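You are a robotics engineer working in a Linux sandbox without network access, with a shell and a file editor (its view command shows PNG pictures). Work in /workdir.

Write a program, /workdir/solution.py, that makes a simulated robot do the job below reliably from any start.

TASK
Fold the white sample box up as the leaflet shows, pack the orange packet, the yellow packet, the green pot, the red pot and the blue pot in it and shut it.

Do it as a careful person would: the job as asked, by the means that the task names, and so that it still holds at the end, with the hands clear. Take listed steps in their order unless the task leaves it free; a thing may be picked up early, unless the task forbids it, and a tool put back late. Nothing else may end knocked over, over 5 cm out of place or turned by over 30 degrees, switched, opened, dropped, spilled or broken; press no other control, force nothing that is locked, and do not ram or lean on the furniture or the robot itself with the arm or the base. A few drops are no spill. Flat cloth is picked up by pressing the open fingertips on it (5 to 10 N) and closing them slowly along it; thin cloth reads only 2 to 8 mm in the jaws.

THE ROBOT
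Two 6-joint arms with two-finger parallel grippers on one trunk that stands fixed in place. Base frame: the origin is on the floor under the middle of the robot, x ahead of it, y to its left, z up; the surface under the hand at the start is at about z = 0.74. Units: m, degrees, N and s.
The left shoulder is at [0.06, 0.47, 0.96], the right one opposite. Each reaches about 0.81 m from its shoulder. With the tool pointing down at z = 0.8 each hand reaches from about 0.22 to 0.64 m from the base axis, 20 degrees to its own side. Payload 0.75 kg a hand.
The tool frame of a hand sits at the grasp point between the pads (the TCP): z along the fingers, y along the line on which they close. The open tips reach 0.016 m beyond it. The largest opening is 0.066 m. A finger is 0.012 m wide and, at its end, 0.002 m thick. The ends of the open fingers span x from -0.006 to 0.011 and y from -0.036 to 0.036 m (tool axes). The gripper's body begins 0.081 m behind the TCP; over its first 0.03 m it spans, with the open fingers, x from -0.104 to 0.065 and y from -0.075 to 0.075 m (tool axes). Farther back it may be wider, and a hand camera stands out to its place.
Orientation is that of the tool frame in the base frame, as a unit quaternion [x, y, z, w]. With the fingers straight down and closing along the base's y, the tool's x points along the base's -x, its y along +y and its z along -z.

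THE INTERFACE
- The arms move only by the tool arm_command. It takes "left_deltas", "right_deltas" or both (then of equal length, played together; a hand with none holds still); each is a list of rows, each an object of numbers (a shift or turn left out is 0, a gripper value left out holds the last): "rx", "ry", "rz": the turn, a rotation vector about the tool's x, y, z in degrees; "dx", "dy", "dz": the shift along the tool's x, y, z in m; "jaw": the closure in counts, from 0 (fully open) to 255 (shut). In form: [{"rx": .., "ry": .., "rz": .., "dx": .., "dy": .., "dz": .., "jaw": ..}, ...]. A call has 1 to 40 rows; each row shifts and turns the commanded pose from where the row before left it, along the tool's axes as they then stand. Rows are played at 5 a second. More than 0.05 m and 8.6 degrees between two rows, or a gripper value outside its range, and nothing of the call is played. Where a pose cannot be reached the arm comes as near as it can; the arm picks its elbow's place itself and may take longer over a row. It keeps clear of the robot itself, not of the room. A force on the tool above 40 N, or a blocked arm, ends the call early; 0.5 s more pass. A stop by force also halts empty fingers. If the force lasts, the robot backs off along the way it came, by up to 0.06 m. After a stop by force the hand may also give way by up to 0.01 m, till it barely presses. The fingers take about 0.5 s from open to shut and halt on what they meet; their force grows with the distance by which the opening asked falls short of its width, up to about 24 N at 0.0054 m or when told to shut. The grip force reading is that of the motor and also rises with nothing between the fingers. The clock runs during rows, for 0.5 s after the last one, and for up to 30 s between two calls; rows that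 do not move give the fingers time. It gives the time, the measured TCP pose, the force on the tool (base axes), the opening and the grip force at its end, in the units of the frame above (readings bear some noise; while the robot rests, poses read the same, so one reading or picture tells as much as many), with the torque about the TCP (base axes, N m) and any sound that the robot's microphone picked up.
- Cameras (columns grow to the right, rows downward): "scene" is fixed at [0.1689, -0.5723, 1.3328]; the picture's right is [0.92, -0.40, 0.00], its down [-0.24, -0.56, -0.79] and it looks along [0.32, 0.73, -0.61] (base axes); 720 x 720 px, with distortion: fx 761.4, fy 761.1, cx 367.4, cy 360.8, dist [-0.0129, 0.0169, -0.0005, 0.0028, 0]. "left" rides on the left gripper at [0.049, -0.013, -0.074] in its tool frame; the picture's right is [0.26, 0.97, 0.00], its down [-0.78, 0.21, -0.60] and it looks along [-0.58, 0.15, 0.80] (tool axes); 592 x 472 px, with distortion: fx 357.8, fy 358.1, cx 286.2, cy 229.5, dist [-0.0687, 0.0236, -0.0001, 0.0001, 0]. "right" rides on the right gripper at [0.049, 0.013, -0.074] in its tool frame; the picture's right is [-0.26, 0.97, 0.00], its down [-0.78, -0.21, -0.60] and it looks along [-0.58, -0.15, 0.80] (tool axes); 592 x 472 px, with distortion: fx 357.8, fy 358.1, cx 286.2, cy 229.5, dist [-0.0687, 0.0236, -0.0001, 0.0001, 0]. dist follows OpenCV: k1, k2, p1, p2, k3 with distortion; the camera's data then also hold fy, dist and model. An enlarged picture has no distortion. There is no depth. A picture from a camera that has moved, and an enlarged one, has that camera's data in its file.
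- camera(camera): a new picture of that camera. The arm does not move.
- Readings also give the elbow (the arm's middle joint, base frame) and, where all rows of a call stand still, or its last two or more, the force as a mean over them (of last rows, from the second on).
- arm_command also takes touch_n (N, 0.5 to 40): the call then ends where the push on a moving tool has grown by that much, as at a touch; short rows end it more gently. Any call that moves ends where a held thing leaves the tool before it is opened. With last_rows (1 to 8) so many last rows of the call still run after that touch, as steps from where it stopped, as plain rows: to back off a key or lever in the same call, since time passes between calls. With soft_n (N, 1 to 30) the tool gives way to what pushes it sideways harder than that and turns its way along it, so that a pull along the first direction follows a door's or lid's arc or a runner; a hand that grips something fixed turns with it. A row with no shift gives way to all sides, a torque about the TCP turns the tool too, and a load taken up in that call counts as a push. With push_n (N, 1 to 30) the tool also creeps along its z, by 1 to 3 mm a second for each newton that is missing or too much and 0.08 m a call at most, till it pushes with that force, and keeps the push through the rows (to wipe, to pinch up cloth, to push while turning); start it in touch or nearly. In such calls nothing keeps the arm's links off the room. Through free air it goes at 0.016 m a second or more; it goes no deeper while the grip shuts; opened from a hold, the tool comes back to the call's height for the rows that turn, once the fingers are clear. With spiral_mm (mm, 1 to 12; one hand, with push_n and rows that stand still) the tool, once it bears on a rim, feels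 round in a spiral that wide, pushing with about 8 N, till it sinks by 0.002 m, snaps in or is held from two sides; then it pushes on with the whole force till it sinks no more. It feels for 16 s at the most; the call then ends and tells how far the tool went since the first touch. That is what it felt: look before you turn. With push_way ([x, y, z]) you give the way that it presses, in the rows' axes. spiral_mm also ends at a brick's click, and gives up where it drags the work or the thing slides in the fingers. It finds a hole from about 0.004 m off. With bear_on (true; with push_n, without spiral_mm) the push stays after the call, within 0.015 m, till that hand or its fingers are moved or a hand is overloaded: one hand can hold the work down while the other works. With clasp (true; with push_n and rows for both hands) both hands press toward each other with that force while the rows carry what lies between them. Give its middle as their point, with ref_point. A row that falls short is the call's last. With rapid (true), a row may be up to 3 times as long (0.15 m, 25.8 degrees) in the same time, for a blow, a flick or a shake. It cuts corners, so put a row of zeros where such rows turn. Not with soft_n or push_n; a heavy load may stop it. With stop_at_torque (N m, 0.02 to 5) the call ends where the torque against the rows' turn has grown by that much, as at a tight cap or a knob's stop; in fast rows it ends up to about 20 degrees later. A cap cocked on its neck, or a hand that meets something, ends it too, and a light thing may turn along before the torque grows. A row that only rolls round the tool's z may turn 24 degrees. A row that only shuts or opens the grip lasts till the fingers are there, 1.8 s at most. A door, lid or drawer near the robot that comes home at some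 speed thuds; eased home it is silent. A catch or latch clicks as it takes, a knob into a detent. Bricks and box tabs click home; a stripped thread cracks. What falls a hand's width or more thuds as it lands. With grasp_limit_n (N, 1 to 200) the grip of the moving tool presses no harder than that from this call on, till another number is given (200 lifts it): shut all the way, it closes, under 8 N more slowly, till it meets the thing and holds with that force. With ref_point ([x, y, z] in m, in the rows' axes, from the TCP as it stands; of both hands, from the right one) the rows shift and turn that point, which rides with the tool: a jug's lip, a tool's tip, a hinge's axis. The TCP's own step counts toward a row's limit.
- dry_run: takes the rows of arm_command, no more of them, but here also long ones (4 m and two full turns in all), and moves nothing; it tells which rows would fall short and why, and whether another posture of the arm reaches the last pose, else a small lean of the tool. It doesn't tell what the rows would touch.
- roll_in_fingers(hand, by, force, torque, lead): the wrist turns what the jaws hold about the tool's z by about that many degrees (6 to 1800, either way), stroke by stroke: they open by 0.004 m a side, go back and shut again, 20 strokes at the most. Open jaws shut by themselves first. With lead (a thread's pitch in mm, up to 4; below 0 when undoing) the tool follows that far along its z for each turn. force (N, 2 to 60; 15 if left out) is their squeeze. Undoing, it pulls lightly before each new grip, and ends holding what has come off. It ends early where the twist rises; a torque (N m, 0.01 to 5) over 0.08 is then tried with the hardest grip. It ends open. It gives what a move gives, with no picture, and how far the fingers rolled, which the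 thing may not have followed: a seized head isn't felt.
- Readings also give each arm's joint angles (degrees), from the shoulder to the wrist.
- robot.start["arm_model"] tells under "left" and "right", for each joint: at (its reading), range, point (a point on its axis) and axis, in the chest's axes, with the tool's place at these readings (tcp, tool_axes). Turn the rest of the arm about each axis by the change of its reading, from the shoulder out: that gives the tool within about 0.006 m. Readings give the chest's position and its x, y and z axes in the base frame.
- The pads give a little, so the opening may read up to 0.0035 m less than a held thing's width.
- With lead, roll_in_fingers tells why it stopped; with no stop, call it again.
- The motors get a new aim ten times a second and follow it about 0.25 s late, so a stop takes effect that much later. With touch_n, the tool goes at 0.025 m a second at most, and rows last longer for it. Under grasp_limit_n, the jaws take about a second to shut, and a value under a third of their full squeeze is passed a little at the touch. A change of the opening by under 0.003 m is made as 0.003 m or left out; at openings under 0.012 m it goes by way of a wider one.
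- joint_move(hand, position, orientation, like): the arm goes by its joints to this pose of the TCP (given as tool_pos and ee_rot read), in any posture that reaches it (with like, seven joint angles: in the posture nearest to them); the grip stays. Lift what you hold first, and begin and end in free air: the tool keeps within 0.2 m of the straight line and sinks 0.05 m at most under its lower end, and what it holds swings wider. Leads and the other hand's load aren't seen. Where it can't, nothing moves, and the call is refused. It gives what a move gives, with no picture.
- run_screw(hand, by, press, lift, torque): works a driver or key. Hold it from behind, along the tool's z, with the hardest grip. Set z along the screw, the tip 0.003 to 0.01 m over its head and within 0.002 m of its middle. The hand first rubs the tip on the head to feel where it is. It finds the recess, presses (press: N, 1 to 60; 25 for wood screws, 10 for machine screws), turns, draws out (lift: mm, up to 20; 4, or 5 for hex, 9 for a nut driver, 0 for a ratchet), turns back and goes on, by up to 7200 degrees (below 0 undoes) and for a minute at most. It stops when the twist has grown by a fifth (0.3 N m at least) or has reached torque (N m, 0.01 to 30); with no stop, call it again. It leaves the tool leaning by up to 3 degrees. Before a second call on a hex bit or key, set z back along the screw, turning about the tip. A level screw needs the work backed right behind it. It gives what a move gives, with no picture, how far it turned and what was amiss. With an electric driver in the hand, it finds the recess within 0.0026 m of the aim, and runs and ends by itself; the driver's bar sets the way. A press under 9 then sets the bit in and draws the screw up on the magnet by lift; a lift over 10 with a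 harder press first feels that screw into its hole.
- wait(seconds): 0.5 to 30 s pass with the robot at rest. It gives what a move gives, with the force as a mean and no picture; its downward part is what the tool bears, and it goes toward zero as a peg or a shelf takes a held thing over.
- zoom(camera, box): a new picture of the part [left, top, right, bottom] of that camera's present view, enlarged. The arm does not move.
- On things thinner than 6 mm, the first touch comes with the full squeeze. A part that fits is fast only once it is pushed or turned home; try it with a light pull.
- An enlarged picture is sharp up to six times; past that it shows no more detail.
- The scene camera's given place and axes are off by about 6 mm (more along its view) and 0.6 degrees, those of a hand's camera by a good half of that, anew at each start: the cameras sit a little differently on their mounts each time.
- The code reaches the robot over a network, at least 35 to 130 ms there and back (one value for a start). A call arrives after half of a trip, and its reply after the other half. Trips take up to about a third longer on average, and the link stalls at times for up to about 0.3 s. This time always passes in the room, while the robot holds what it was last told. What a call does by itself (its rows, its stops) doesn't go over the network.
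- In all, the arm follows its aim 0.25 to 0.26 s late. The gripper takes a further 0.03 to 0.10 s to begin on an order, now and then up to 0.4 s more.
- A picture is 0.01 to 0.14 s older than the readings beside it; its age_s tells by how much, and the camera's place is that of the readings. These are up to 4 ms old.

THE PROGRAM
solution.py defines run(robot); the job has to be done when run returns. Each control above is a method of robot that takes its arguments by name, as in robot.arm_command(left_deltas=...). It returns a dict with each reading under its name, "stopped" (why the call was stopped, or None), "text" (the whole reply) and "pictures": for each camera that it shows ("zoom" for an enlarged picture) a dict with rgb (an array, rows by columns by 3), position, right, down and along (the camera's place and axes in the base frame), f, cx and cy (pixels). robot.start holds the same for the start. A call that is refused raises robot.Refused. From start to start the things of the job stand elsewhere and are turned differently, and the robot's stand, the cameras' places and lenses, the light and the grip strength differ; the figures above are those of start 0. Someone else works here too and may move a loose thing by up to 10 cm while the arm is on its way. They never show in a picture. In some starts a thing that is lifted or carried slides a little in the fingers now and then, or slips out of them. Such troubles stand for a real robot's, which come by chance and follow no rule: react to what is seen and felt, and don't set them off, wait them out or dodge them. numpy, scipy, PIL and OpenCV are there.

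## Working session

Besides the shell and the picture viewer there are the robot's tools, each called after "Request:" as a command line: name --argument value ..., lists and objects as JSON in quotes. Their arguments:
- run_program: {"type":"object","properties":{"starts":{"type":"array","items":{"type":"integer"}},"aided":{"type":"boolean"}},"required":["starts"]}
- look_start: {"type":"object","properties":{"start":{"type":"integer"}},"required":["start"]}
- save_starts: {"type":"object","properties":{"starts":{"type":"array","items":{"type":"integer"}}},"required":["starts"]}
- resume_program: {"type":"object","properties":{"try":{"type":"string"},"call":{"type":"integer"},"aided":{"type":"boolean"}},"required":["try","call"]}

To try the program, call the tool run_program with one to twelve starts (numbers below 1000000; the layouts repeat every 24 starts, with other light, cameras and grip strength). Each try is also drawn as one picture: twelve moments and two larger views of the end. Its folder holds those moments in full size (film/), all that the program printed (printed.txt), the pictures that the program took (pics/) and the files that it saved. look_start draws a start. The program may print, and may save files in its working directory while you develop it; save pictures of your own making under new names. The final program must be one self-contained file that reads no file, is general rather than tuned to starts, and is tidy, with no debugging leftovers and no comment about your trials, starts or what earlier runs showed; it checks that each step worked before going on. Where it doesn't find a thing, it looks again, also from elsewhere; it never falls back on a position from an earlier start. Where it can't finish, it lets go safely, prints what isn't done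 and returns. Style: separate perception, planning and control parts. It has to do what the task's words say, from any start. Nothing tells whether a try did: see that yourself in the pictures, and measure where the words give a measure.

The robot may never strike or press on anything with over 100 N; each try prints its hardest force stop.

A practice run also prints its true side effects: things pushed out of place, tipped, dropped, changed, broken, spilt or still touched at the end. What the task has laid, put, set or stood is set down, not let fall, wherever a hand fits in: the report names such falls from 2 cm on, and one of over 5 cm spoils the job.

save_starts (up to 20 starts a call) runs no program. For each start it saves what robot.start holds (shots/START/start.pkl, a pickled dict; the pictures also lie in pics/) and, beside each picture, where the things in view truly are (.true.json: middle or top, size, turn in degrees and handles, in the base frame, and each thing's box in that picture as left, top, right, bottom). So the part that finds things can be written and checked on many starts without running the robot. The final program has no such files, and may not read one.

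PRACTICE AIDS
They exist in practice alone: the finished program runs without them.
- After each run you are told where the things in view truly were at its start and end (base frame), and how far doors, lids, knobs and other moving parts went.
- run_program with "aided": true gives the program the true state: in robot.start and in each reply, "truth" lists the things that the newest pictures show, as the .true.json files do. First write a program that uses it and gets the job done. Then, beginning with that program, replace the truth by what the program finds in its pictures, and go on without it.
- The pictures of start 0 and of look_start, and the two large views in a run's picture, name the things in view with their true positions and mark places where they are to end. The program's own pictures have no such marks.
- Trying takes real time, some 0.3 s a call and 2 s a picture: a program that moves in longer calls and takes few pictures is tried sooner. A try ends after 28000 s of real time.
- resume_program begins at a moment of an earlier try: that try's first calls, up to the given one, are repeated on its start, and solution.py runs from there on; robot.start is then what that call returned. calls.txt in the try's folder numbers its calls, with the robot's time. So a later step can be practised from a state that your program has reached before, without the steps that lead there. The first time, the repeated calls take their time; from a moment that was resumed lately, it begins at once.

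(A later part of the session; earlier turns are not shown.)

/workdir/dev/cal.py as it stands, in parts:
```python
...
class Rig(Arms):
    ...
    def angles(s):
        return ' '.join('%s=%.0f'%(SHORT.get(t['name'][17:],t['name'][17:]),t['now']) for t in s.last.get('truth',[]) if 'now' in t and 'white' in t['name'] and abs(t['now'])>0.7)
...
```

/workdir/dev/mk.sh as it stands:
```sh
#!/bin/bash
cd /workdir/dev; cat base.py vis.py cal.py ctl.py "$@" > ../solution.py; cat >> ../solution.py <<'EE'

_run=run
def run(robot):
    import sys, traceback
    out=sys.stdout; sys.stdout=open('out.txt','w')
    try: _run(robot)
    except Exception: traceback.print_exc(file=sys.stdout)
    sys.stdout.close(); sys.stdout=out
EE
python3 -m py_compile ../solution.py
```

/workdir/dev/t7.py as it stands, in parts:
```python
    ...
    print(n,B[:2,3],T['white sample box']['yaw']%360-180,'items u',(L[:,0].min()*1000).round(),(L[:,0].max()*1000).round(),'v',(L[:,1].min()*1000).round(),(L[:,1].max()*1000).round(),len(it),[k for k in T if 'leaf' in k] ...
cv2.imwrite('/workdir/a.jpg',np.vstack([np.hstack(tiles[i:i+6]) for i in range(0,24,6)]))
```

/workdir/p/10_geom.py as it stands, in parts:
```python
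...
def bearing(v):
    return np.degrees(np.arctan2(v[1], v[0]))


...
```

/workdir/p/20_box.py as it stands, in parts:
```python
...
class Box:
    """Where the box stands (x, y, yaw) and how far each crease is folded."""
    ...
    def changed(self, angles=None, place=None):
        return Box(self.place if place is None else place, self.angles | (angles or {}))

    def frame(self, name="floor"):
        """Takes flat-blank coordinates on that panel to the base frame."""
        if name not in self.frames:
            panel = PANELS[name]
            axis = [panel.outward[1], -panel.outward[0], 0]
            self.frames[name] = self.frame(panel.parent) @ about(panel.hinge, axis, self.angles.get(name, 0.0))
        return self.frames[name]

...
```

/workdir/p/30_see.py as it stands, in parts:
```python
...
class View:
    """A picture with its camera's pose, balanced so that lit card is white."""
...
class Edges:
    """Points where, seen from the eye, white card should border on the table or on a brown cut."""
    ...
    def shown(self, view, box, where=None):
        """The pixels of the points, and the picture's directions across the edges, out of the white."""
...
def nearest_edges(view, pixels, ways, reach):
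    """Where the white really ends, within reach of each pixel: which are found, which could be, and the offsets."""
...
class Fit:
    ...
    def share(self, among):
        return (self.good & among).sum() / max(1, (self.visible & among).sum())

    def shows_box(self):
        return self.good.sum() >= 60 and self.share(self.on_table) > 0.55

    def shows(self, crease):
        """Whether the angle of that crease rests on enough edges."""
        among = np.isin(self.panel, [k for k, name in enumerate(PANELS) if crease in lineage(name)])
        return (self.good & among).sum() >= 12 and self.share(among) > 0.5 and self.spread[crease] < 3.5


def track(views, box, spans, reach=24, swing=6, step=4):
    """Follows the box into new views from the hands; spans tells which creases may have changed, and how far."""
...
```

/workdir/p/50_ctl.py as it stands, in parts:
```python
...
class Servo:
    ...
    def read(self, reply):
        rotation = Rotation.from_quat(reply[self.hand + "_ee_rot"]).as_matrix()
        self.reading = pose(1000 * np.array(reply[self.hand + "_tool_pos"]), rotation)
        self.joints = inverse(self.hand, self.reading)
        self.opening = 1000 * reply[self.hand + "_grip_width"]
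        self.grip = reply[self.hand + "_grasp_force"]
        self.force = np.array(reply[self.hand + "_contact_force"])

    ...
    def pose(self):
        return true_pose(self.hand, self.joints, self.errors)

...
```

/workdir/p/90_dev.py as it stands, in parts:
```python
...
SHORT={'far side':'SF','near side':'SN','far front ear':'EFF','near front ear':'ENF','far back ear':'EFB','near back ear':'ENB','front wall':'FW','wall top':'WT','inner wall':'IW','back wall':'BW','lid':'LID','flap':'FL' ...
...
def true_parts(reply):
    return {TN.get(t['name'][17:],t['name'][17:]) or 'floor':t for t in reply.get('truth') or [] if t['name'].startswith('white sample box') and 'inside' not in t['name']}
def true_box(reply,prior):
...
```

```bash
cd /workdir; stat -c '%y %n' runs/070*/s001* runs/070*/out.txt; cat > dev/tv.py <<'E'
import sys,glob,pickle,time
for f in sorted(glob.glob('/workdir/p/[1-9]*.py')): exec(open(f).read())
def load(f):
    d=pickle.load(open(f,'rb')); d['shot']['rgb']=cv2.imdecode(d['shot']['rgb'],1); prior=Box(*d['box'])
    t=true_box(d,prior); P=true_parts(d)
    if 'floor' in P: G=d['gauge']@t.frame(); t=t.changed(place=np.r_[G[:2,3],bearing(G[:,0])])
    return View(d['shot'],d['pose']),t,prior,P,d
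def draw(view,box,k=1.3,where=None):
    im=cv2.resize(view.shot['rgb'][:,:,::-1],None,fx=k,fy=k); e=Edges(box,view.pose[:3,3]); px,ways=e.shown(view,box,where); f,vis,off=nearest_edges(view,px,ways,2.5)
    for p,g,o,t in zip(px,f,vis,e.on_table):
        if o: cv2.circle(im,np.int32(p*k+k/2),1,(0,200,0) if g else (0,0,255) if t else (255,0,0),-1)
    return im
def files(pats): return sorted(sum((glob.glob('/workdir/runs/%s*/v%s*.pkl'%tuple((p+':').split(':')[:2])) for p in pats.split(',')),[]))
def sheet(ims,n=3):
    ims=ims+[ims[0]*0]*(-len(ims)%min(n,len(ims))); cv2.imwrite('/workdir/a.jpg',np.vstack([np.hstack(ims[i:i+n]) for i in range(0,len(ims),n)]))
if __name__=='__main__':
    if sys.argv[1]=='show':
        fs=files(sys.argv[2]); k=float(sys.argv[3]) if len(sys.argv)>3 else 0.9
        sheet([draw(*load(f)[:2],k) for f in fs],int(1600/592/k))
    else:
        bad=n=un=0
        for f in files(sys.argv[1]):
            if 'look' not in f: continue
            view,tb,prior,P,d=load(f)
            if d['nviews']>1: continue
            un_=d['unsure']; t=time.time(); F=track([view],prior,un_); err=F.box.place-tb.place
            wrong=[k for k in un_ if k in P and abs(F.box.angles[k]-tb.angles[k])>4]; sure=F.shows_box() and all(F.shows(k) for k in un_); n+=1; un+=not sure
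            isbad=bool(wrong) or ('floor' in P and np.abs(err).max()>2.5); bad+=isbad and sure
            if isbad or not sure or len(sys.argv)>2: print(f[14:-9],'BAD' if isbad and sure else '','' if F.shows_box() else 'LOST','%.1fs'%(time.time()-t),F.good.sum(),'%.2f'%F.share(F.on_table),err.round(1),' '.join('%s%s=%.0f(%.0f)s%.1f'%('*?'[not F.shows(k)],SHORT[k],F.box.angles[k],tb.angles[k],F.spread[k]) for k in un_))
        print(n,'views',un,'unsure',bad,'bad')
E
python3 dev/tv.py show 070_start21:008,070_start21:009,070_start21:026,070_start11:006,070_start11:008,070_start11:017
```

```text
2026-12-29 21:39:05.500012535 +0000 runs/070_start11/s001_items.jpg
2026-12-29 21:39:04.967202811 +0000 runs/070_start21/s001_items.jpg
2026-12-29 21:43:06.995964882 +0000 runs/070_start11/out.txt
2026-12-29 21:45:53.453655608 +0000 runs/070_start21/out.txt
```

```bash
cd /workdir; ls; wc -l p/*; cat p/mk.sh; cat p/10_geom.py p/20_box.py p/25_items.py
```

```text
__pycache__
a.jpg
a.png
b.png
dev
m0.jpg
m1.jpg
m2.jpg
m3.jpg
old
p
pics
runs
shots
solution.py
start0
x
  147 p/10_geom.py
  119 p/20_box.py
   30 p/25_items.py
  225 p/30_see.py
   82 p/35_see2.py
  273 p/40_plan.py
  261 p/50_ctl.py
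  276 p/60_skills.py
  344 p/70_job.py
   62 p/90_dev.py
   16 p/mk.sh
 1835 total
#!/bin/bash
# mk.sh [stop-step|-] [run step]
cd /workdir/p; cat [1-8]*.py 90_dev.py > ../solution.py
[ -n "$1" ] && [ "$1" != - ] && echo "DEV['stop']='$1'" >> ../solution.py
[ -n "$2" ] && echo "DEV['resume']=('$2','$3')" >> ../solution.py && grep "DONE $3" ../runs/$2*/out.txt
cat >> ../solution.py <<'EE'

_run=run
def run(robot):
    import sys, traceback
    out=sys.stdout; sys.stdout=open('out.txt','w',buffering=1)
    try: _run(robot)
    except Exception: traceback.print_exc(file=sys.stdout,limit=-4)
    sys.stdout.close(); sys.stdout=out
EE
python3 -m py_compile ../solution.py
import itertools
import re

import cv2
import numpy as np
from scipy.optimize import least_squares
from scipy.spatial.transform import Rotation

# =====================================================================================
# Geometry: lengths in mm, angles in degrees, poses as 4 x 4 matrices in the base frame
# =====================================================================================

HANDS = ("left", "right")
X, Y, Z = np.eye(3)
TABLE = 740.0


def unit(v):
    v = np.asarray(v, float)
    return v / np.linalg.norm(v)


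def sin(deg):
    return np.sin(np.radians(deg))


def cos(deg):
    return np.cos(np.radians(deg))


def bearing(v):
    return np.degrees(np.arctan2(v[1], v[0]))


def wrap(deg):
    return (deg + 180) % 360 - 180


def spin(vector):
    """Rotation matrix of a rotation vector."""
    return cv2.Rodrigues(np.radians(np.asarray(vector, float)))[0]


def spin_of(R):
    """Rotation vector of a rotation matrix."""
    return Rotation.from_matrix(R).as_rotvec(degrees=True)


def turn(axis, deg):
    return spin(unit(axis) * deg)


def pose(p=(0, 0, 0), R=None):
    T = np.eye(4)
    T[:3, 3] = p
    if R is not None:
        T[:3, :3] = R
    return T


def inv(T):
    return pose(-T[:3, :3].T @ T[:3, 3], T[:3, :3].T)


def apply(T, points):
    return np.asarray(points, float) @ T[:3, :3].T + T[:3, 3]


def about(point, axis, deg):
    R = turn(axis, deg)
    return pose(np.asarray(point) - R @ np.asarray(point), R)


def twist(six):
    return pose(six[:3], spin(six[3:6]))


def twist_of(T):
    return np.r_[T[:3, 3], spin_of(T[:3, :3])]


def blend(A, B, share):
    rotation = spin(share * spin_of(A[:3, :3].T @ B[:3, :3]))
    return pose(A[:3, 3] * (1 - share) + B[:3, 3] * share, A[:3, :3] @ rotation)


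def on_table(place):
    """Pose of a place (x, y, yaw) on the table top."""
    return pose([place[0], place[1], TABLE], turn(Z, place[2]))


def pointing_down(yaw=0.0, lean=0.0, toward=0.0):
    """Tool axes: fingers down and closing along y, turned by yaw, tips leaning to a bearing."""
    return turn([sin(toward), -cos(toward), 0], lean) @ turn(Z, yaw) @ np.diag([-1.0, 1.0, -1.0])


# ------------------------------------------------------------------------------ the arms

SHOULDER = {"left": np.array([60.0, 470.0, 960.0]), "right": np.array([60.0, -470.0, 960.0])}
UPPER_ARM = np.array([60.0, 0.0, 300.0])
FOREARM, WRIST_TO_TOOL = 300.0, 200.0
JOINT_RANGE = np.array([[-170, 170], [-100, 69], [4, 176], [-170, 170], [-100, 122], [-170, 170]], float)
LINK_TO_TOOL = np.array([[0, 0, 1.0], [0, 1, 0], [-1, 0, 0]])
OPEN = 66.0


def forward(hand, q):
    R = turn(Z, q[0]) @ turn(Y, q[1])
    p = SHOULDER[hand] + R @ UPPER_ARM
    R = R @ turn(Y, q[2] - 90)
    p = p + R[:, 0] * FOREARM
    R = R @ turn(X, q[3]) @ turn(Y, q[4]) @ turn(X, q[5])
    return pose(p + R[:, 0] * WRIST_TO_TOOL, R @ LINK_TO_TOOL)


def wrist_offset(hand, T):
    return T[:3, 3] - WRIST_TO_TOOL * T[:3, 2] - SHOULDER[hand]


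def inverse(hand, T):
    """Joint angles with the elbow up; the arm is stretched out for a pose beyond its reach."""
    w = wrist_offset(hand, T)
    upper, span = np.linalg.norm(UPPER_ARM), np.linalg.norm(w)
    at_shoulder = np.degrees(np.arccos(np.clip((upper**2 + span**2 - FOREARM**2) / (2 * upper * span), -1, 1)))
    at_wrist = np.degrees(np.arccos(np.clip((FOREARM**2 + span**2 - upper**2) / (2 * FOREARM * span), -1, 1)))
    rise = bearing([np.hypot(w[0], w[1]), w[2]])
    shoulder, pitch = bearing(UPPER_ARM[::2]) - rise - at_shoulder, at_wrist - rise
    M = (turn(Z, bearing(w)) @ turn(Y, pitch)).T @ T[:3, :3] @ LINK_TO_TOOL.T
    wrist = [bearing([-M[2, 0], M[1, 0]]), np.degrees(np.arccos(np.clip(M[0, 0], -1, 1))), bearing([M[0, 2], M[0, 1]])]
    return np.array([bearing(w), shoulder, pitch + 90 - shoulder, *wrist])


def jacobian(hand, q):
    """Tool shift (mm) for each radian of the six joints."""
    origin = forward(hand, q)[:3, 3]
    return np.column_stack([forward(hand, q + 1e-3 * e)[:3, 3] - origin for e in np.eye(6)]) / np.radians(1e-3)


def fingertip(side=0, width=0.0):
    """Tool coordinates of the inner edge of a fingertip (side +1 or -1), or of the point between both."""
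    return np.array([4.0, side * width / 2, 16.0])


def tool_at(point, R, offset=fingertip()):
    """The tool pose with axes R that has its point offset at the given point."""
    return pose(np.asarray(point, float) - R @ offset, R)

# ------------------------------------------------------------------------------- the box
# Box axes: u across (to the far side), v toward the front wall, origin under the floor's middle.

CARD = 3.0


class Panel:
    """A convex panel of the flat blank, hinged on its parent at a point; outward leads to its free edge."""

    def __init__(self, parent, hinge, outward, depth, outline):
        self.parent, self.depth = parent, depth
        self.outward = np.array([*outward, 0.0])
        self.hinge = np.array([*hinge, CARD / 2])
        self.corners = np.array([(u, v, 0.0) for u, v in outline])
        self.sides = np.roll(self.corners, -1, 0) - self.corners
        self.normals = np.array([unit(np.cross(side, Z)) for side in self.sides])

    def distance(self, points):
        """About how far points lie outside the outline; below 0 inside."""
        return (points @ self.normals.T - (self.corners * self.normals).sum(1)).max(-1)

    def rim(self, step=4.0):
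        """Points round the outline, each with its outward normal."""
        return np.array([(corner + share * side, normal)
                         for corner, side, normal in zip(self.corners, self.sides, self.normals)
                         for length in [np.linalg.norm(side)] if length > 6
                         for share in np.linspace(2, length - 2, int(length / step)) / length])


def make_panels():
    """The blank, with every outline counter-clockwise."""

    def mirrored(outline):
        return [(-u, v) for u, v in reversed(outline)]

    panels = {name: Panel(parent, (0, v), (0, np.sign(v)), depth, half + mirrored(half)) for name, parent, v, depth, half in (
        ("floor", None, 0, 0, [(101.5, -81.5), (101.5, 81.5)]),
        ("front wall", "floor", 81.5, 48.1, [(103, 81.5), (102.8, 129.6)]),
        ("wall top", "front wall", 129.6, 53.8, [(99.3, 129.6), (99.1, 136.4)]),
        ("inner wall", "wall top", 136.4, 47, [(99.1, 136.4), (96.3, 183.4)]),
        ("back wall", "floor", -81.5, 48, [(101.9, -129.5), (101.9, -81.5)]),
        ("lid", "back wall", -129.5, 153, [(97.8, -282.5), (97.8, -129.5)]),
        ("flap", "lid", -282.5, 40.1, [(80.9, -322.6), (92.9, -282.5)]),
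    )}
    wing = [(97.2, -276.9), (137.4, -260.8), (137.4, -180.1), (129.2, -163.7), (121.1, -151.4), (113.1, -142.7),
            (105.2, -137.6), (97.2, -135.8)]
    for name, m in (("far", 1), ("near", -1)):
        for part, parent, hinge, outward, depth, outline in (
            ("side", "floor", (101.5, 0), (1, 0), 48.5, [(101.5, -80), (150, -80), (150, 80), (101.5, 80)]),
            ("front ear", name + " side", (126.5, 78.2), (0, 1), 60.8, [(105, 78.2), (148.1, 78.2), (148.2, 118.6), (138, 139), (105, 139)]),
            ("back ear", name + " side", (126.5, -78.2), (0, -1), 55.8, [(105, -134), (138, -134), (148.2, -113.6), (148.1, -78.2), (105, -78.2)]),
            ("wing", "lid", (97.2, -220), (1, 0), 40.2, wing),
            ("tab", "inner wall", (56, 183.4), (0, 1), 3, [(38.5, 183.4), (74, 183.4), (72, 186.4), (40.5, 186.4)]),
        ):
            panels[f"{name} {part}"] = Panel(parent, (m * hinge[0], hinge[1]), (m * outward[0], outward[1]), depth,
                                             outline if m > 0 else mirrored(outline))
    return panels


PANELS = make_panels()
CREASES = [name for name in PANELS if name != "floor" and not name.endswith("tab")]
FRONT, BACK = CHAINS = ("front wall", "wall top", "inner wall"), ("back wall", "lid")


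def lineage(name):
    """A panel and those by which it hangs on the floor."""
    return [name] + lineage(PANELS[name].parent) if name else []


class Box:
    """Where the box stands (x, y, yaw) and how far each crease is folded."""

    def __init__(self, place, angles=None):
        self.place = np.array(place, float)
        self.angles = dict.fromkeys(CREASES, 0.0) | (angles or {})
        self.frames = {"floor": on_table(self.place)}

    def changed(self, angles=None, place=None):
        return Box(self.place if place is None else place, self.angles | (angles or {}))

    def frame(self, name="floor"):
        """Takes flat-blank coordinates on that panel to the base frame."""
        if name not in self.frames:
            panel = PANELS[name]
            axis = [panel.outward[1], -panel.outward[0], 0]
            self.frames[name] = self.frame(panel.parent) @ about(panel.hinge, axis, self.angles.get(name, 0.0))
        return self.frames[name]

    def crease(self, name):
        """Frame on the underside of a panel's crease, fixed to its parent: x outward, y along, z up."""
        panel = PANELS[name]
        axes = np.column_stack([panel.outward, np.cross(Z, panel.outward), Z])
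        return self.frame(panel.parent) @ pose(panel.hinge * [1, 1, 0], axes)

    def surface(self, point):
        """The height at which a thing rests there: on the table, the floor or the lid."""
        for name in ("floor", "back wall", "lid"):
            frame = self.frame(name)
            if frame[2, 2] > 0.9 and PANELS[name].distance(apply(inv(frame), point)) < 0:
                return apply(frame, [*apply(inv(frame), point)[:2], CARD])[2]
        return TABLE

    def distance(self, points, names=PANELS):
        """About how far points are from these panels."""
        local = {name: apply(inv(self.frame(name)), points) for name in names}
        return np.min([np.hypot(np.maximum(PANELS[name].distance(p), 0), p[:, 2] - CARD / 2) for name, p in local.items()], axis=0) - CARD / 2

    def depths(self, eye, points):
        """For each panel, where the rays from the eye meet it (1 is at the points; inf if they miss)."""
        depths = []
        for name, panel in PANELS.items():
            back = inv(self.frame(name))
            start = apply(back, eye)
            way = apply(back, points) - start
            depth = (CARD / 2 - start[2]) / (way[:, 2] + 1e-9)
            depths.append(np.where((depth > 0) & (panel.distance(start + depth[:, None] * way) < 0.3), depth, np.inf))
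        return np.array(depths)


# ----------------------------------------------------------------------------- the goods

HUES = {"orange packet": (14, 39), "yellow packet": (41, 66), "green pot": (115, 175), "red pot": (-20, 13), "blue pot": (207, 240)}
ITEM_HEIGHT, POT_WIDTH, POT_LID, PACKET = 21.0, 48.0, 8.0, np.array([55.0, 36.0])


class Item:
    """A pot or a packet, with the middle of its base at a point."""

    def __init__(self, name, point, yaw=0.0):
        self.name, self.point, self.yaw = name, np.array(point, float), yaw
        self.round = name.endswith("pot")
        self.frame = pose(self.point, turn(Z, yaw))

    def outline(self):
        if self.round:
            flat = POT_WIDTH / 2 * np.array([(cos(a), sin(a)) for a in range(0, 360, 10)])
        else:
            flat = PACKET / 2 * [(1, 1), (-1, 1), (-1, -1), (1, -1)]
        return apply(self.frame, np.c_[flat, np.zeros(len(flat))])

    def coloured_corners(self):
        return np.concatenate([self.outline() + z * Z for z in (ITEM_HEIGHT - POT_LID if self.round else 0, ITEM_HEIGHT)])

    def distance(self, points):
        """About how far points are from it."""
        local = apply(inv(self.frame), points)
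        aside = np.linalg.norm(local[:, :2], axis=1) - POT_WIDTH / 2 if self.round else (np.abs(local[:, :2]) - PACKET / 2).max(1)
        return np.maximum(aside, local[:, 2] - ITEM_HEIGHT)
```

View /workdir/a.jpg

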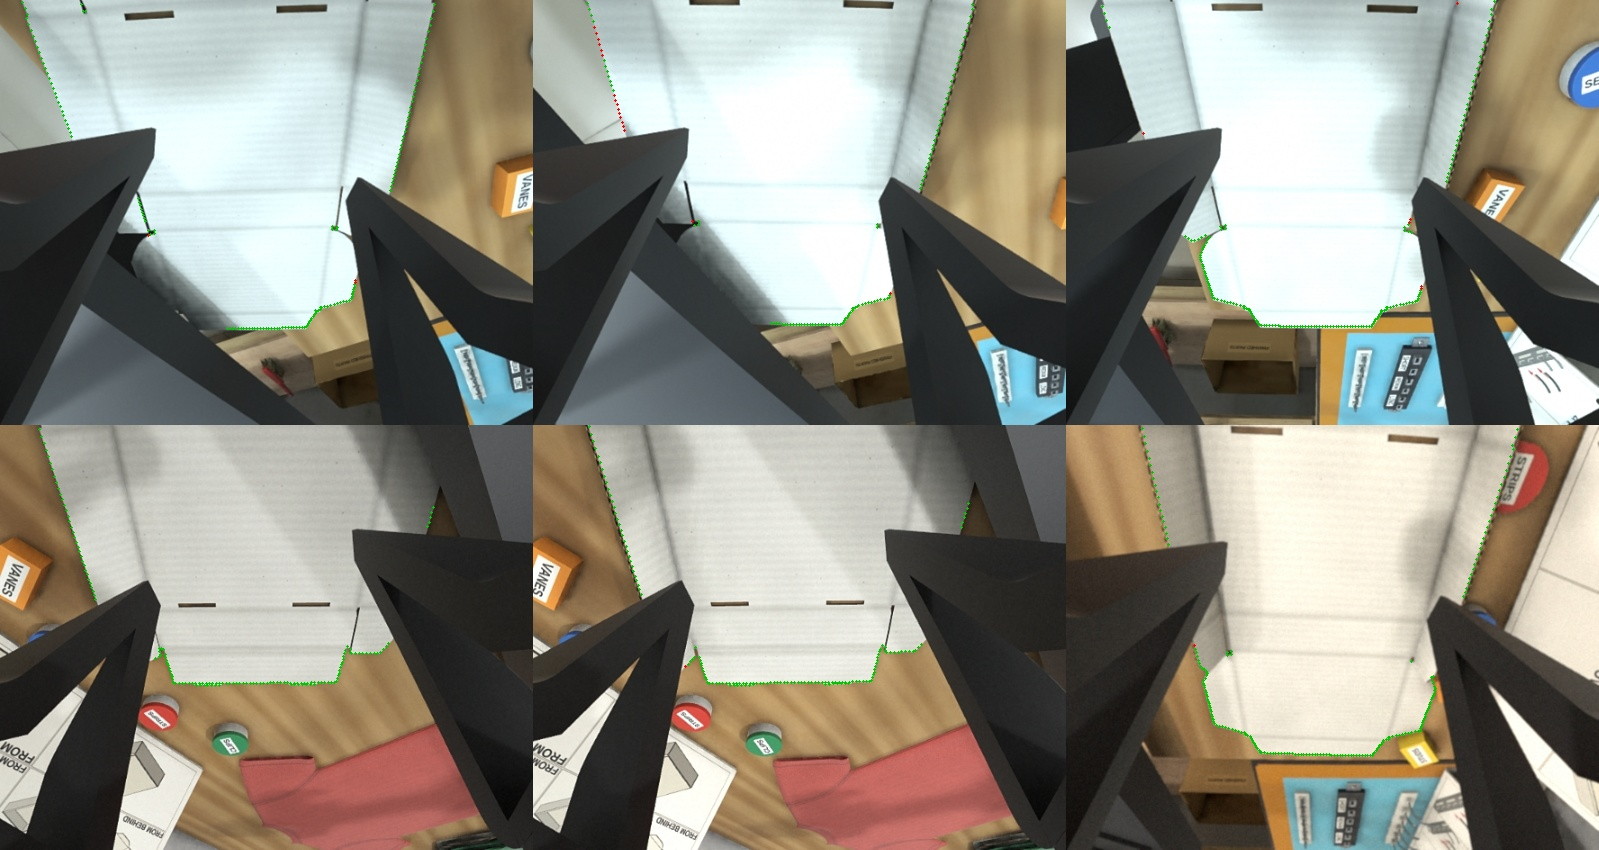

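```bash
cd /workdir; cat p/30_see.py p/35_see2.py
```

```text
# =====================================================================================
# Perception
# =====================================================================================

def camera_pose(shot):
    """The pose that a picture gives for its camera: x right, y down, z along the view."""
    u, _, vt = np.linalg.svd(np.column_stack([shot["right"], shot["down"], shot["along"]]))
    return pose(1000 * np.array(shot["position"]), u @ vt)


def sample(image, pixels):
    flat = np.clip(pixels, -10, 2000).reshape(-1, 2).astype(np.float32)
    rows = np.pad(flat, ((0, -len(flat) % 1000 or 1000), (0, 0))).reshape(-1, 1000, 2)
    return cv2.remap(image, rows, None, cv2.INTER_LINEAR).ravel()[:len(flat)].reshape(pixels.shape[:-1])


def disc(radius):
    return cv2.getStructuringElement(cv2.MORPH_ELLIPSE, (2 * int(radius) + 1,) * 2)


class View:
    """A picture with its camera's pose, balanced so that lit card is white."""

    def __init__(self, shot, where):
        self.shot, self.pose = shot, where
        self.lens = np.array([[shot["f"], 0, shot["cx"]], [0, shot.get("fy", shot["f"]), shot["cy"]], [0, 0, 1.0]])
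        self.distortion = np.array(shot.get("dist", np.zeros(5)), float)
        rgb = cv2.GaussianBlur(shot["rgb"].astype(np.float32), (0, 0), 0.7)
        pale = rgb[rgb.min(2) > 0.7 * rgb.max(2)]
        pale = pale if len(pale) else rgb.reshape(-1, 3)
        self.rgb = rgb / np.median(pale[pale.sum(1) >= np.percentile(pale.sum(1), 75)], axis=0)
        low, high = self.rgb.min(2), self.rgb.max(2) + 1e-3
        self.card = (low - 0.55 * high) / 0.45
        self.white = np.clip((low / high - 0.62) / 0.2, 0, 1)
        robot = cv2.morphologyEx(((high < 0.36) & (low > 0.68 * high) | (high < 0.2)).astype(np.uint8), cv2.MORPH_OPEN, disc(3))
        self.clear = 1 - cv2.dilate(robot, disc(4)).astype(np.float32)

    def project(self, points, where=None):
        local = apply(inv(self.pose if where is None else where), points)
        x, y = (local[..., k] / np.maximum(local[..., 2], 1.0) for k in (0, 1))
        k1, k2, p1, p2, k3 = self.distortion
        r2 = np.minimum(x * x + y * y, 2)
        radial = 1 + r2 * (k1 + r2 * (k2 + r2 * k3))
        x, y = x * radial + 2 * p1 * x * y + p2 * (r2 + 2 * x * x), y * radial + p1 * (r2 + 2 * y * y) + 2 * p2 * x * y
        return np.stack([x, y], -1) * self.lens.diagonal()[:2] + self.lens[:2, 2]

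    def ground(self, pixels, height):
        """The points at this height that the pixels show."""
        flat = cv2.undistortPoints(np.array(pixels, float).reshape(-1, 1, 2), self.lens, self.distortion)[:, 0]
        rays = np.c_[flat, np.ones(len(flat))] @ self.pose[:3, :3].T
        return self.pose[:3, 3] + rays * (height - self.pose[2, 3]) / np.minimum(rays[:, 2:], -1e-3)


# ------------------------------------------------------------------------ finding the box

def make_rims():
    """Rim points of all panels, their normals, their panels' numbers, and which lie on a cut edge."""
    rims = [panel.rim() for panel in PANELS.values()]
    points, normals = np.concatenate(rims).transpose(1, 0, 2)
    cut = np.all([panel.distance(points + normals) > 0 for panel in PANELS.values()], axis=0)
    return points, normals, np.repeat(np.arange(len(rims)), [len(rim) for rim in rims]), cut


RIM_POINTS, RIM_NORMALS, RIM_PANEL, RIM_CUT = make_rims()


class Edges:
    """Points where, seen from the eye, white card should border on the table or on a brown cut."""

    def __init__(self, box, eye):
        sight = np.array([apply(inv(box.frame(name)), eye) for name in PANELS])[RIM_PANEL] - RIM_POINTS - CARD / 2 * Z
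        sight /= np.linalg.norm(sight, axis=1, keepdims=True)
        face = np.outer(np.sign(sight[:, 2]), Z)
        cut = RIM_CUT * (sight * RIM_NORMALS).sum(1)
        along = np.cross(Z, RIM_NORMALS)
        sideways = np.cross(sight, along)
        sideways *= np.sign((sideways * (RIM_NORMALS - face * (cut > 0)[:, None])).sum(1, keepdims=True))
        sideways /= np.linalg.norm(sideways, axis=1, keepdims=True) + 1e-9
        near = [RIM_POINTS + CARD / 2 * (Z + face) + 0.5 * RIM_NORMALS * ~RIM_CUT[:, None], sideways, along]
        behind = [RIM_POINTS + CARD / 2 * (Z - face), -sideways, along]
        band = cut > 0.35
        self.local = np.concatenate([near, np.array(behind)[:, band]], axis=1)
        self.panel = np.r_[RIM_PANEL, RIM_PANEL[band]]
        points, sideways, _ = self.on(box)
        own = np.arange(len(PANELS))[:, None] == self.panel
        inside, *outside = (box.depths(eye, points + shift * sideways) for shift in (-1.5, 2, 4.5))
        white = np.isfinite(inside).any(0) & (np.where(own, np.inf, inside).min(0) > 0.995)
        outside = np.where(own, np.inf, outside).min((0, 1))
        on_table = np.isinf(outside) & (np.arange(len(points)) < len(band))
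        keep = white & (on_table | np.r_[band, band[band]] & (outside > 0.995))
        self.local, self.panel, self.on_table = self.local[:, keep], self.panel[keep], on_table[keep]

    def on(self, box):
        """The points, the ways out of the white and the ways along the edges, in the base frame."""
        frames = np.array([box.frame(name) for name in PANELS])[self.panel]
        points, sideways, along = np.einsum("nij,knj->kni", frames[:, :3, :3], self.local)
        return points + frames[:, :3, 3], sideways, along

    def shown(self, view, box, where=None):
        """The pixels of the points, and the picture's directions across the edges, out of the white."""
        points, sideways, along = self.on(box)
        pixels = view.project(points, where)
        ways = (view.project(points + along, where) - pixels)[:, ::-1] * [1, -1]
        ways *= np.sign(((view.project(points + sideways, where) - pixels) * ways).sum(1, keepdims=True))
        return pixels, ways / (np.linalg.norm(ways, axis=1, keepdims=True) + 1e-9)


def nearest_edges(view, pixels, ways, reach):
    """Where the white really ends, within reach of each pixel: which are found, which could be, and the offsets."""
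    steps = np.arange(-reach - 2, reach + 2.01, 0.5)
    lines = pixels[:, None] + steps[:, None] * ways[:, None]
    level = sum(sample(view.card, lines + k * ways[:, None, ::-1] * [1, -1]) for k in (-1.5, 0, 1.5)) / 3
    clear = sample(view.clear, lines) > 0.99
    drop, usable = level[:, :-4] - level[:, 4:], clear[:, :-4] & clear[:, 4:] & (level[:, :-4] > 0.2)
    peak = np.zeros_like(usable)
    peak[:, 1:-1] = (drop[:, 1:-1] >= np.maximum(drop[:, 2:], drop[:, :-2])) & usable[:, 2:] & usable[:, :-2]
    merit = peak * np.minimum(drop / (np.abs(level[:, :-4]) + 0.15), 0.5) * (1 - 0.5 * np.abs(steps[2:-2]) / (reach + 1))
    k, i = np.clip(merit.argmax(1), 1, merit.shape[1] - 2), np.arange(len(pixels))
    fine = 0.25 * (drop[i, k + 1] - drop[i, k - 1]) / (2 * drop[i, k] - drop[i, k + 1] - drop[i, k - 1] + 1e-6)
    return merit[i, k] > 0.12, clear[:, len(steps) // 2], steps[2:-2][k] + np.clip(fine, -0.5, 0.5)


def best_place(views, box, reach, swing, step):
    """The box shifted by up to reach and turned by up to swing to where its outline suits the views best."""
    shifts = np.arange(-reach, reach + 0.1, step)
    shifts = np.array([(x, y, 0) for x in shifts for y in shifts if np.hypot(x, y) <= reach + step / 2])
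    yaws = np.linspace(-swing, swing, 2 * round(2 * swing / step) + 1)
    scores = np.zeros((len(yaws), len(shifts)))
    for view in views:
        edges = Edges(box, view.pose[:3, 3])
        some = np.flatnonzero(edges.on_table)[::3]
        slack = max(2, round(0.7 * step * view.lens[0, 0] / np.linalg.norm(view.pose[:3, 3] - box.frame()[:3, 3])))
        shrunk = cv2.erode(view.white, disc(slack))
        for k, yaw in enumerate(yaws):
            turned = box.changed(place=box.place + [0, 0, yaw])
            ways = edges.shown(view, turned)[1][some]
            pixels = view.project(edges.on(turned)[0][some] + shifts[:, None])
            inside, outside = pixels - (slack + 1) * ways, pixels + slack * ways
            contrast = np.maximum(sample(view.white, inside) - sample(shrunk, outside), 0)
            scores[k] += ((contrast - 0.45) * sample(view.clear, inside) * sample(view.clear, outside)).sum(1)
    k, n = np.unravel_index(scores.argmax(), scores.shape)
    return box.changed(place=box.place + shifts[n] + [0, 0, yaws[k]])


def evidence(views, box, reach=2.5):
    """How strongly the edges in the views speak for this state of the box."""
    total = 0.0
    for view in views:
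        edges = Edges(box, view.pose[:3, 3])
        found, visible, offsets = nearest_edges(view, *edges.shown(view, box), reach)
        total += np.where(found, 1 - 0.5 * (offsets / reach)**2, -np.where(edges.on_table, 1.0, 0.5))[visible].sum()
    return total


def best_angles(views, box, spans):
    """The box with these creases at the angles, within their spans, that suit the views best."""
    chains = {}
    for name in spans:
        chains.setdefault(next((c for c in CHAINS if name in c), name), []).append(name)
    for names in chains.values():
        step = 2.5 * len(names)
        options = itertools.product(*(np.arange(spans[name][0], spans[name][1] + 0.1, step) for name in names))
        box = max((box.changed(dict(zip(names, angles))) for angles in options), key=lambda b: evidence(views, b, step))
    return box


class Fit:
    """The box and the cameras' poses, moved onto the edges in the views as far as the doubt in each allows."""

    def __init__(self, views, box, place_doubt, camera_doubt, angle_doubts, reaches):
        doubts = np.r_[np.tile(np.repeat(camera_doubt, 3), len(views)), place_doubt, list(angle_doubts.values())]

        def state(x):
            cameras, place, changes = np.split(x * doubts, [6 * len(views), 6 * len(views) + 3])
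            angles = {name: box.angles[name] + change for name, change in zip(angle_doubts, changes)}
            return box.changed(angles, box.place + place), [v.pose @ twist(c) for v, c in zip(views, cameras.reshape(-1, 6))]

        def misses(x):
            moved, poses = state(x)
            projected = np.concatenate([v.project(e.on(moved)[0], where) for v, e, where in zip(views, edges, poses)])
            return ((projected - pixels) * ways).sum(1) - offsets

        x = np.zeros(len(doubts))
        for reach in reaches:
            moved, poses = state(x)
            edges = [Edges(moved, where[:3, 3]) for where in poses]
            shown = [e.shown(v, moved, where) for v, e, where in zip(views, edges, poses)]
            pixels, ways = map(np.concatenate, zip(*shown))
            found, visible, offsets = map(np.concatenate, zip(*(nearest_edges(v, *s, reach) for v, s in zip(views, shown))))
            miss = -offsets
            J = np.column_stack([(misses(x + 1e-3 * e) - miss) / 1e-3 for e in np.eye(len(x))])
            for _ in range(4):
                weights = found / (1 + (miss / max(0.6, reach / 4))**2) / 3
                information = J.T @ (weights[:, None] * J) + np.eye(len(x))
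                step = -np.linalg.solve(information, J.T @ (weights * miss) + x)
                x, miss = x + step, miss + J @ step
        self.box, self.poses = state(x)
        self.covariance = np.linalg.inv(information) * np.outer(doubts, doubts)
        self.spread = dict(zip(angle_doubts, np.sqrt(self.covariance.diagonal()[6 * len(views) + 3:])))
        self.panel, self.visible = np.concatenate([e.panel for e in edges]), visible
        self.good = found & (np.abs(miss) < 1.5)
        self.on_table = np.concatenate([e.on_table for e in edges])
        self.debug = pixels

    def share(self, among):
        return (self.good & among).sum() / max(1, (self.visible & among).sum())

    def shows_box(self):
        return self.good.sum() >= 60 and self.share(self.on_table) > 0.55

    def shows(self, crease):
        """Whether the angle of that crease rests on enough edges."""
        among = np.isin(self.panel, [k for k, name in enumerate(PANELS) if crease in lineage(name)])
        return (self.good & among).sum() >= 12 and self.share(among) > 0.5 and self.spread[crease] < 3.5


def track(views, box, spans, reach=24, swing=6, step=4):
    """Follows the box into new views from the hands; spans tells which creases may have changed, and how far."""
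    box = best_place(views, box, reach, swing, step)
    box = Fit(views, box, (6, 6, 2), (0.7, 0.15), {}, (2 * step, 6, 3)).box
    box = best_angles(views, box, spans)
    doubts = {name: 5 if name in spans else 1.5 for name in CREASES if name in spans or abs(box.angles[name]) > 4}
    return Fit(views, box, (4, 4, 1.5), (0.7, 0.15), doubts, (5, 3, 2))


# ---------------------------------------------------------------------- finding the goods

FAN = np.array([(cos(a), sin(a)) for a in range(0, 360, 15)])


def coloured_patches(view, name):
    """The pixels of each patch in the item's colour, taken at several degrees of vividness."""
    hue, vividness, light = cv2.split(cv2.cvtColor(view.rgb, cv2.COLOR_RGB2HSV))
    low, high = HUES[name]
    for least in (0.3, 0.42, 0.53, 0.6):
        mask = (((hue - low) % 360 < high - low) & (vividness > least) & (light > 0.2)).astype(np.uint8)
        for contour in cv2.findContours(cv2.morphologyEx(mask, cv2.MORPH_CLOSE, disc(1)), cv2.RETR_EXTERNAL, cv2.CHAIN_APPROX_NONE)[0]:
            if len(contour) > 50:
                yield contour[:, 0].astype(float)


def fit_item(view, name, patch, box):
    """The item whose coloured part covers this patch best, and the mismatch in mm."""
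    middle = view.ground([patch.mean(0)], TABLE + ITEM_HEIGHT - 5)[0]
    base = box.surface(middle)
    scale = np.linalg.norm(middle - view.pose[:3, 3]) / view.lens[0, 0]
    extents = (patch @ FAN.T).max(0) + 0.5
    if not 35 < (extents + np.roll(extents, len(FAN) // 2)).max() * scale < 100:
        return None, np.inf

    def misses(x):
        return ((view.project(Item(name, [x[0], x[1], base], x[2]).coloured_corners()) @ FAN.T).max(0) - extents) * scale

    yaws = [0] if name.endswith("pot") else range(0, 180, 15)
    x = min(([*middle[:2], yaw] for yaw in yaws), key=lambda x: misses(x).std())
    best = least_squares(misses, x, max_nfev=12)
    return Item(name, [*best.x[:2], base], best.x[2]), np.sqrt(np.mean(best.fun**2))


def find_item(view, name, box):
    """The item, if the view shows it whole within the arms' reach."""
    fits = [fit_item(view, name, patch, box) for patch in coloured_patches(view, name)]
    fits = [(item, miss) for item, miss in fits if miss < 1.8 and min(np.linalg.norm(item.point - s) for s in SHOULDER.values()) < 820]
    return min(fits, key=lambda fit: fit[1])[0] if fits else None


# ------------------------------------------------------------------- calibrating the arms

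ERROR_DOUBTS = np.r_[0.5, 0.5, 0.5, 2, 2, 2, [3] * 3, [0.35] * 3, [3] * 3]


def true_pose(hand, joints, errors):
    """Where the tool truly is. The errors are joint offsets, a twist of the camera's mount and a shift of the shoulder."""
    return pose(errors[12:]) @ forward(hand, joints + errors[:6])


def true_camera(hand, joints, mount, errors):
    return true_pose(hand, joints, errors) @ mount @ twist(errors[6:12])


class Sighting:
    """The pose of a hand's camera relative to the box, beside what the robot read at that moment."""

    def __init__(self, hand, joints, mount, view, box):
        self.hand, self.joints, self.mount = hand, joints, mount
        self.fit = Fit([view], box, [0.01] * 3, (50, 10), {}, (24, 16, 10, 6, 3, 2))
        self.relative = inv(self.fit.box.frame()) @ self.fit.poses[0]
        self.weights = np.linalg.inv(np.linalg.cholesky(self.fit.covariance[:6, :6] / 10 + np.diag([0.3] * 3 + [0.06] * 3)**2))

    def misses(self, place, errors):
        return self.weights @ twist_of(inv(on_table(place) @ self.relative) @ true_camera(self.hand, self.joints, self.mount, errors))


def calibrate(sightings, place):
    """The errors of both arms and the box's place that explain the sightings, and how badly they still fit."""

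    def state(x):
        return dict(zip(HANDS, x[3:].reshape(2, -1) * ERROR_DOUBTS)), place + x[:3] * [100, 100, 20]

    def misses(x):
        errors, moved = state(x)
        return np.concatenate([x] + [s.misses(moved, errors[s.hand]) for s in sightings])

    best = least_squares(misses, np.zeros(3 + 2 * len(ERROR_DOUBTS)))
    return *state(best.x), np.sqrt(np.mean(best.fun**2))
```

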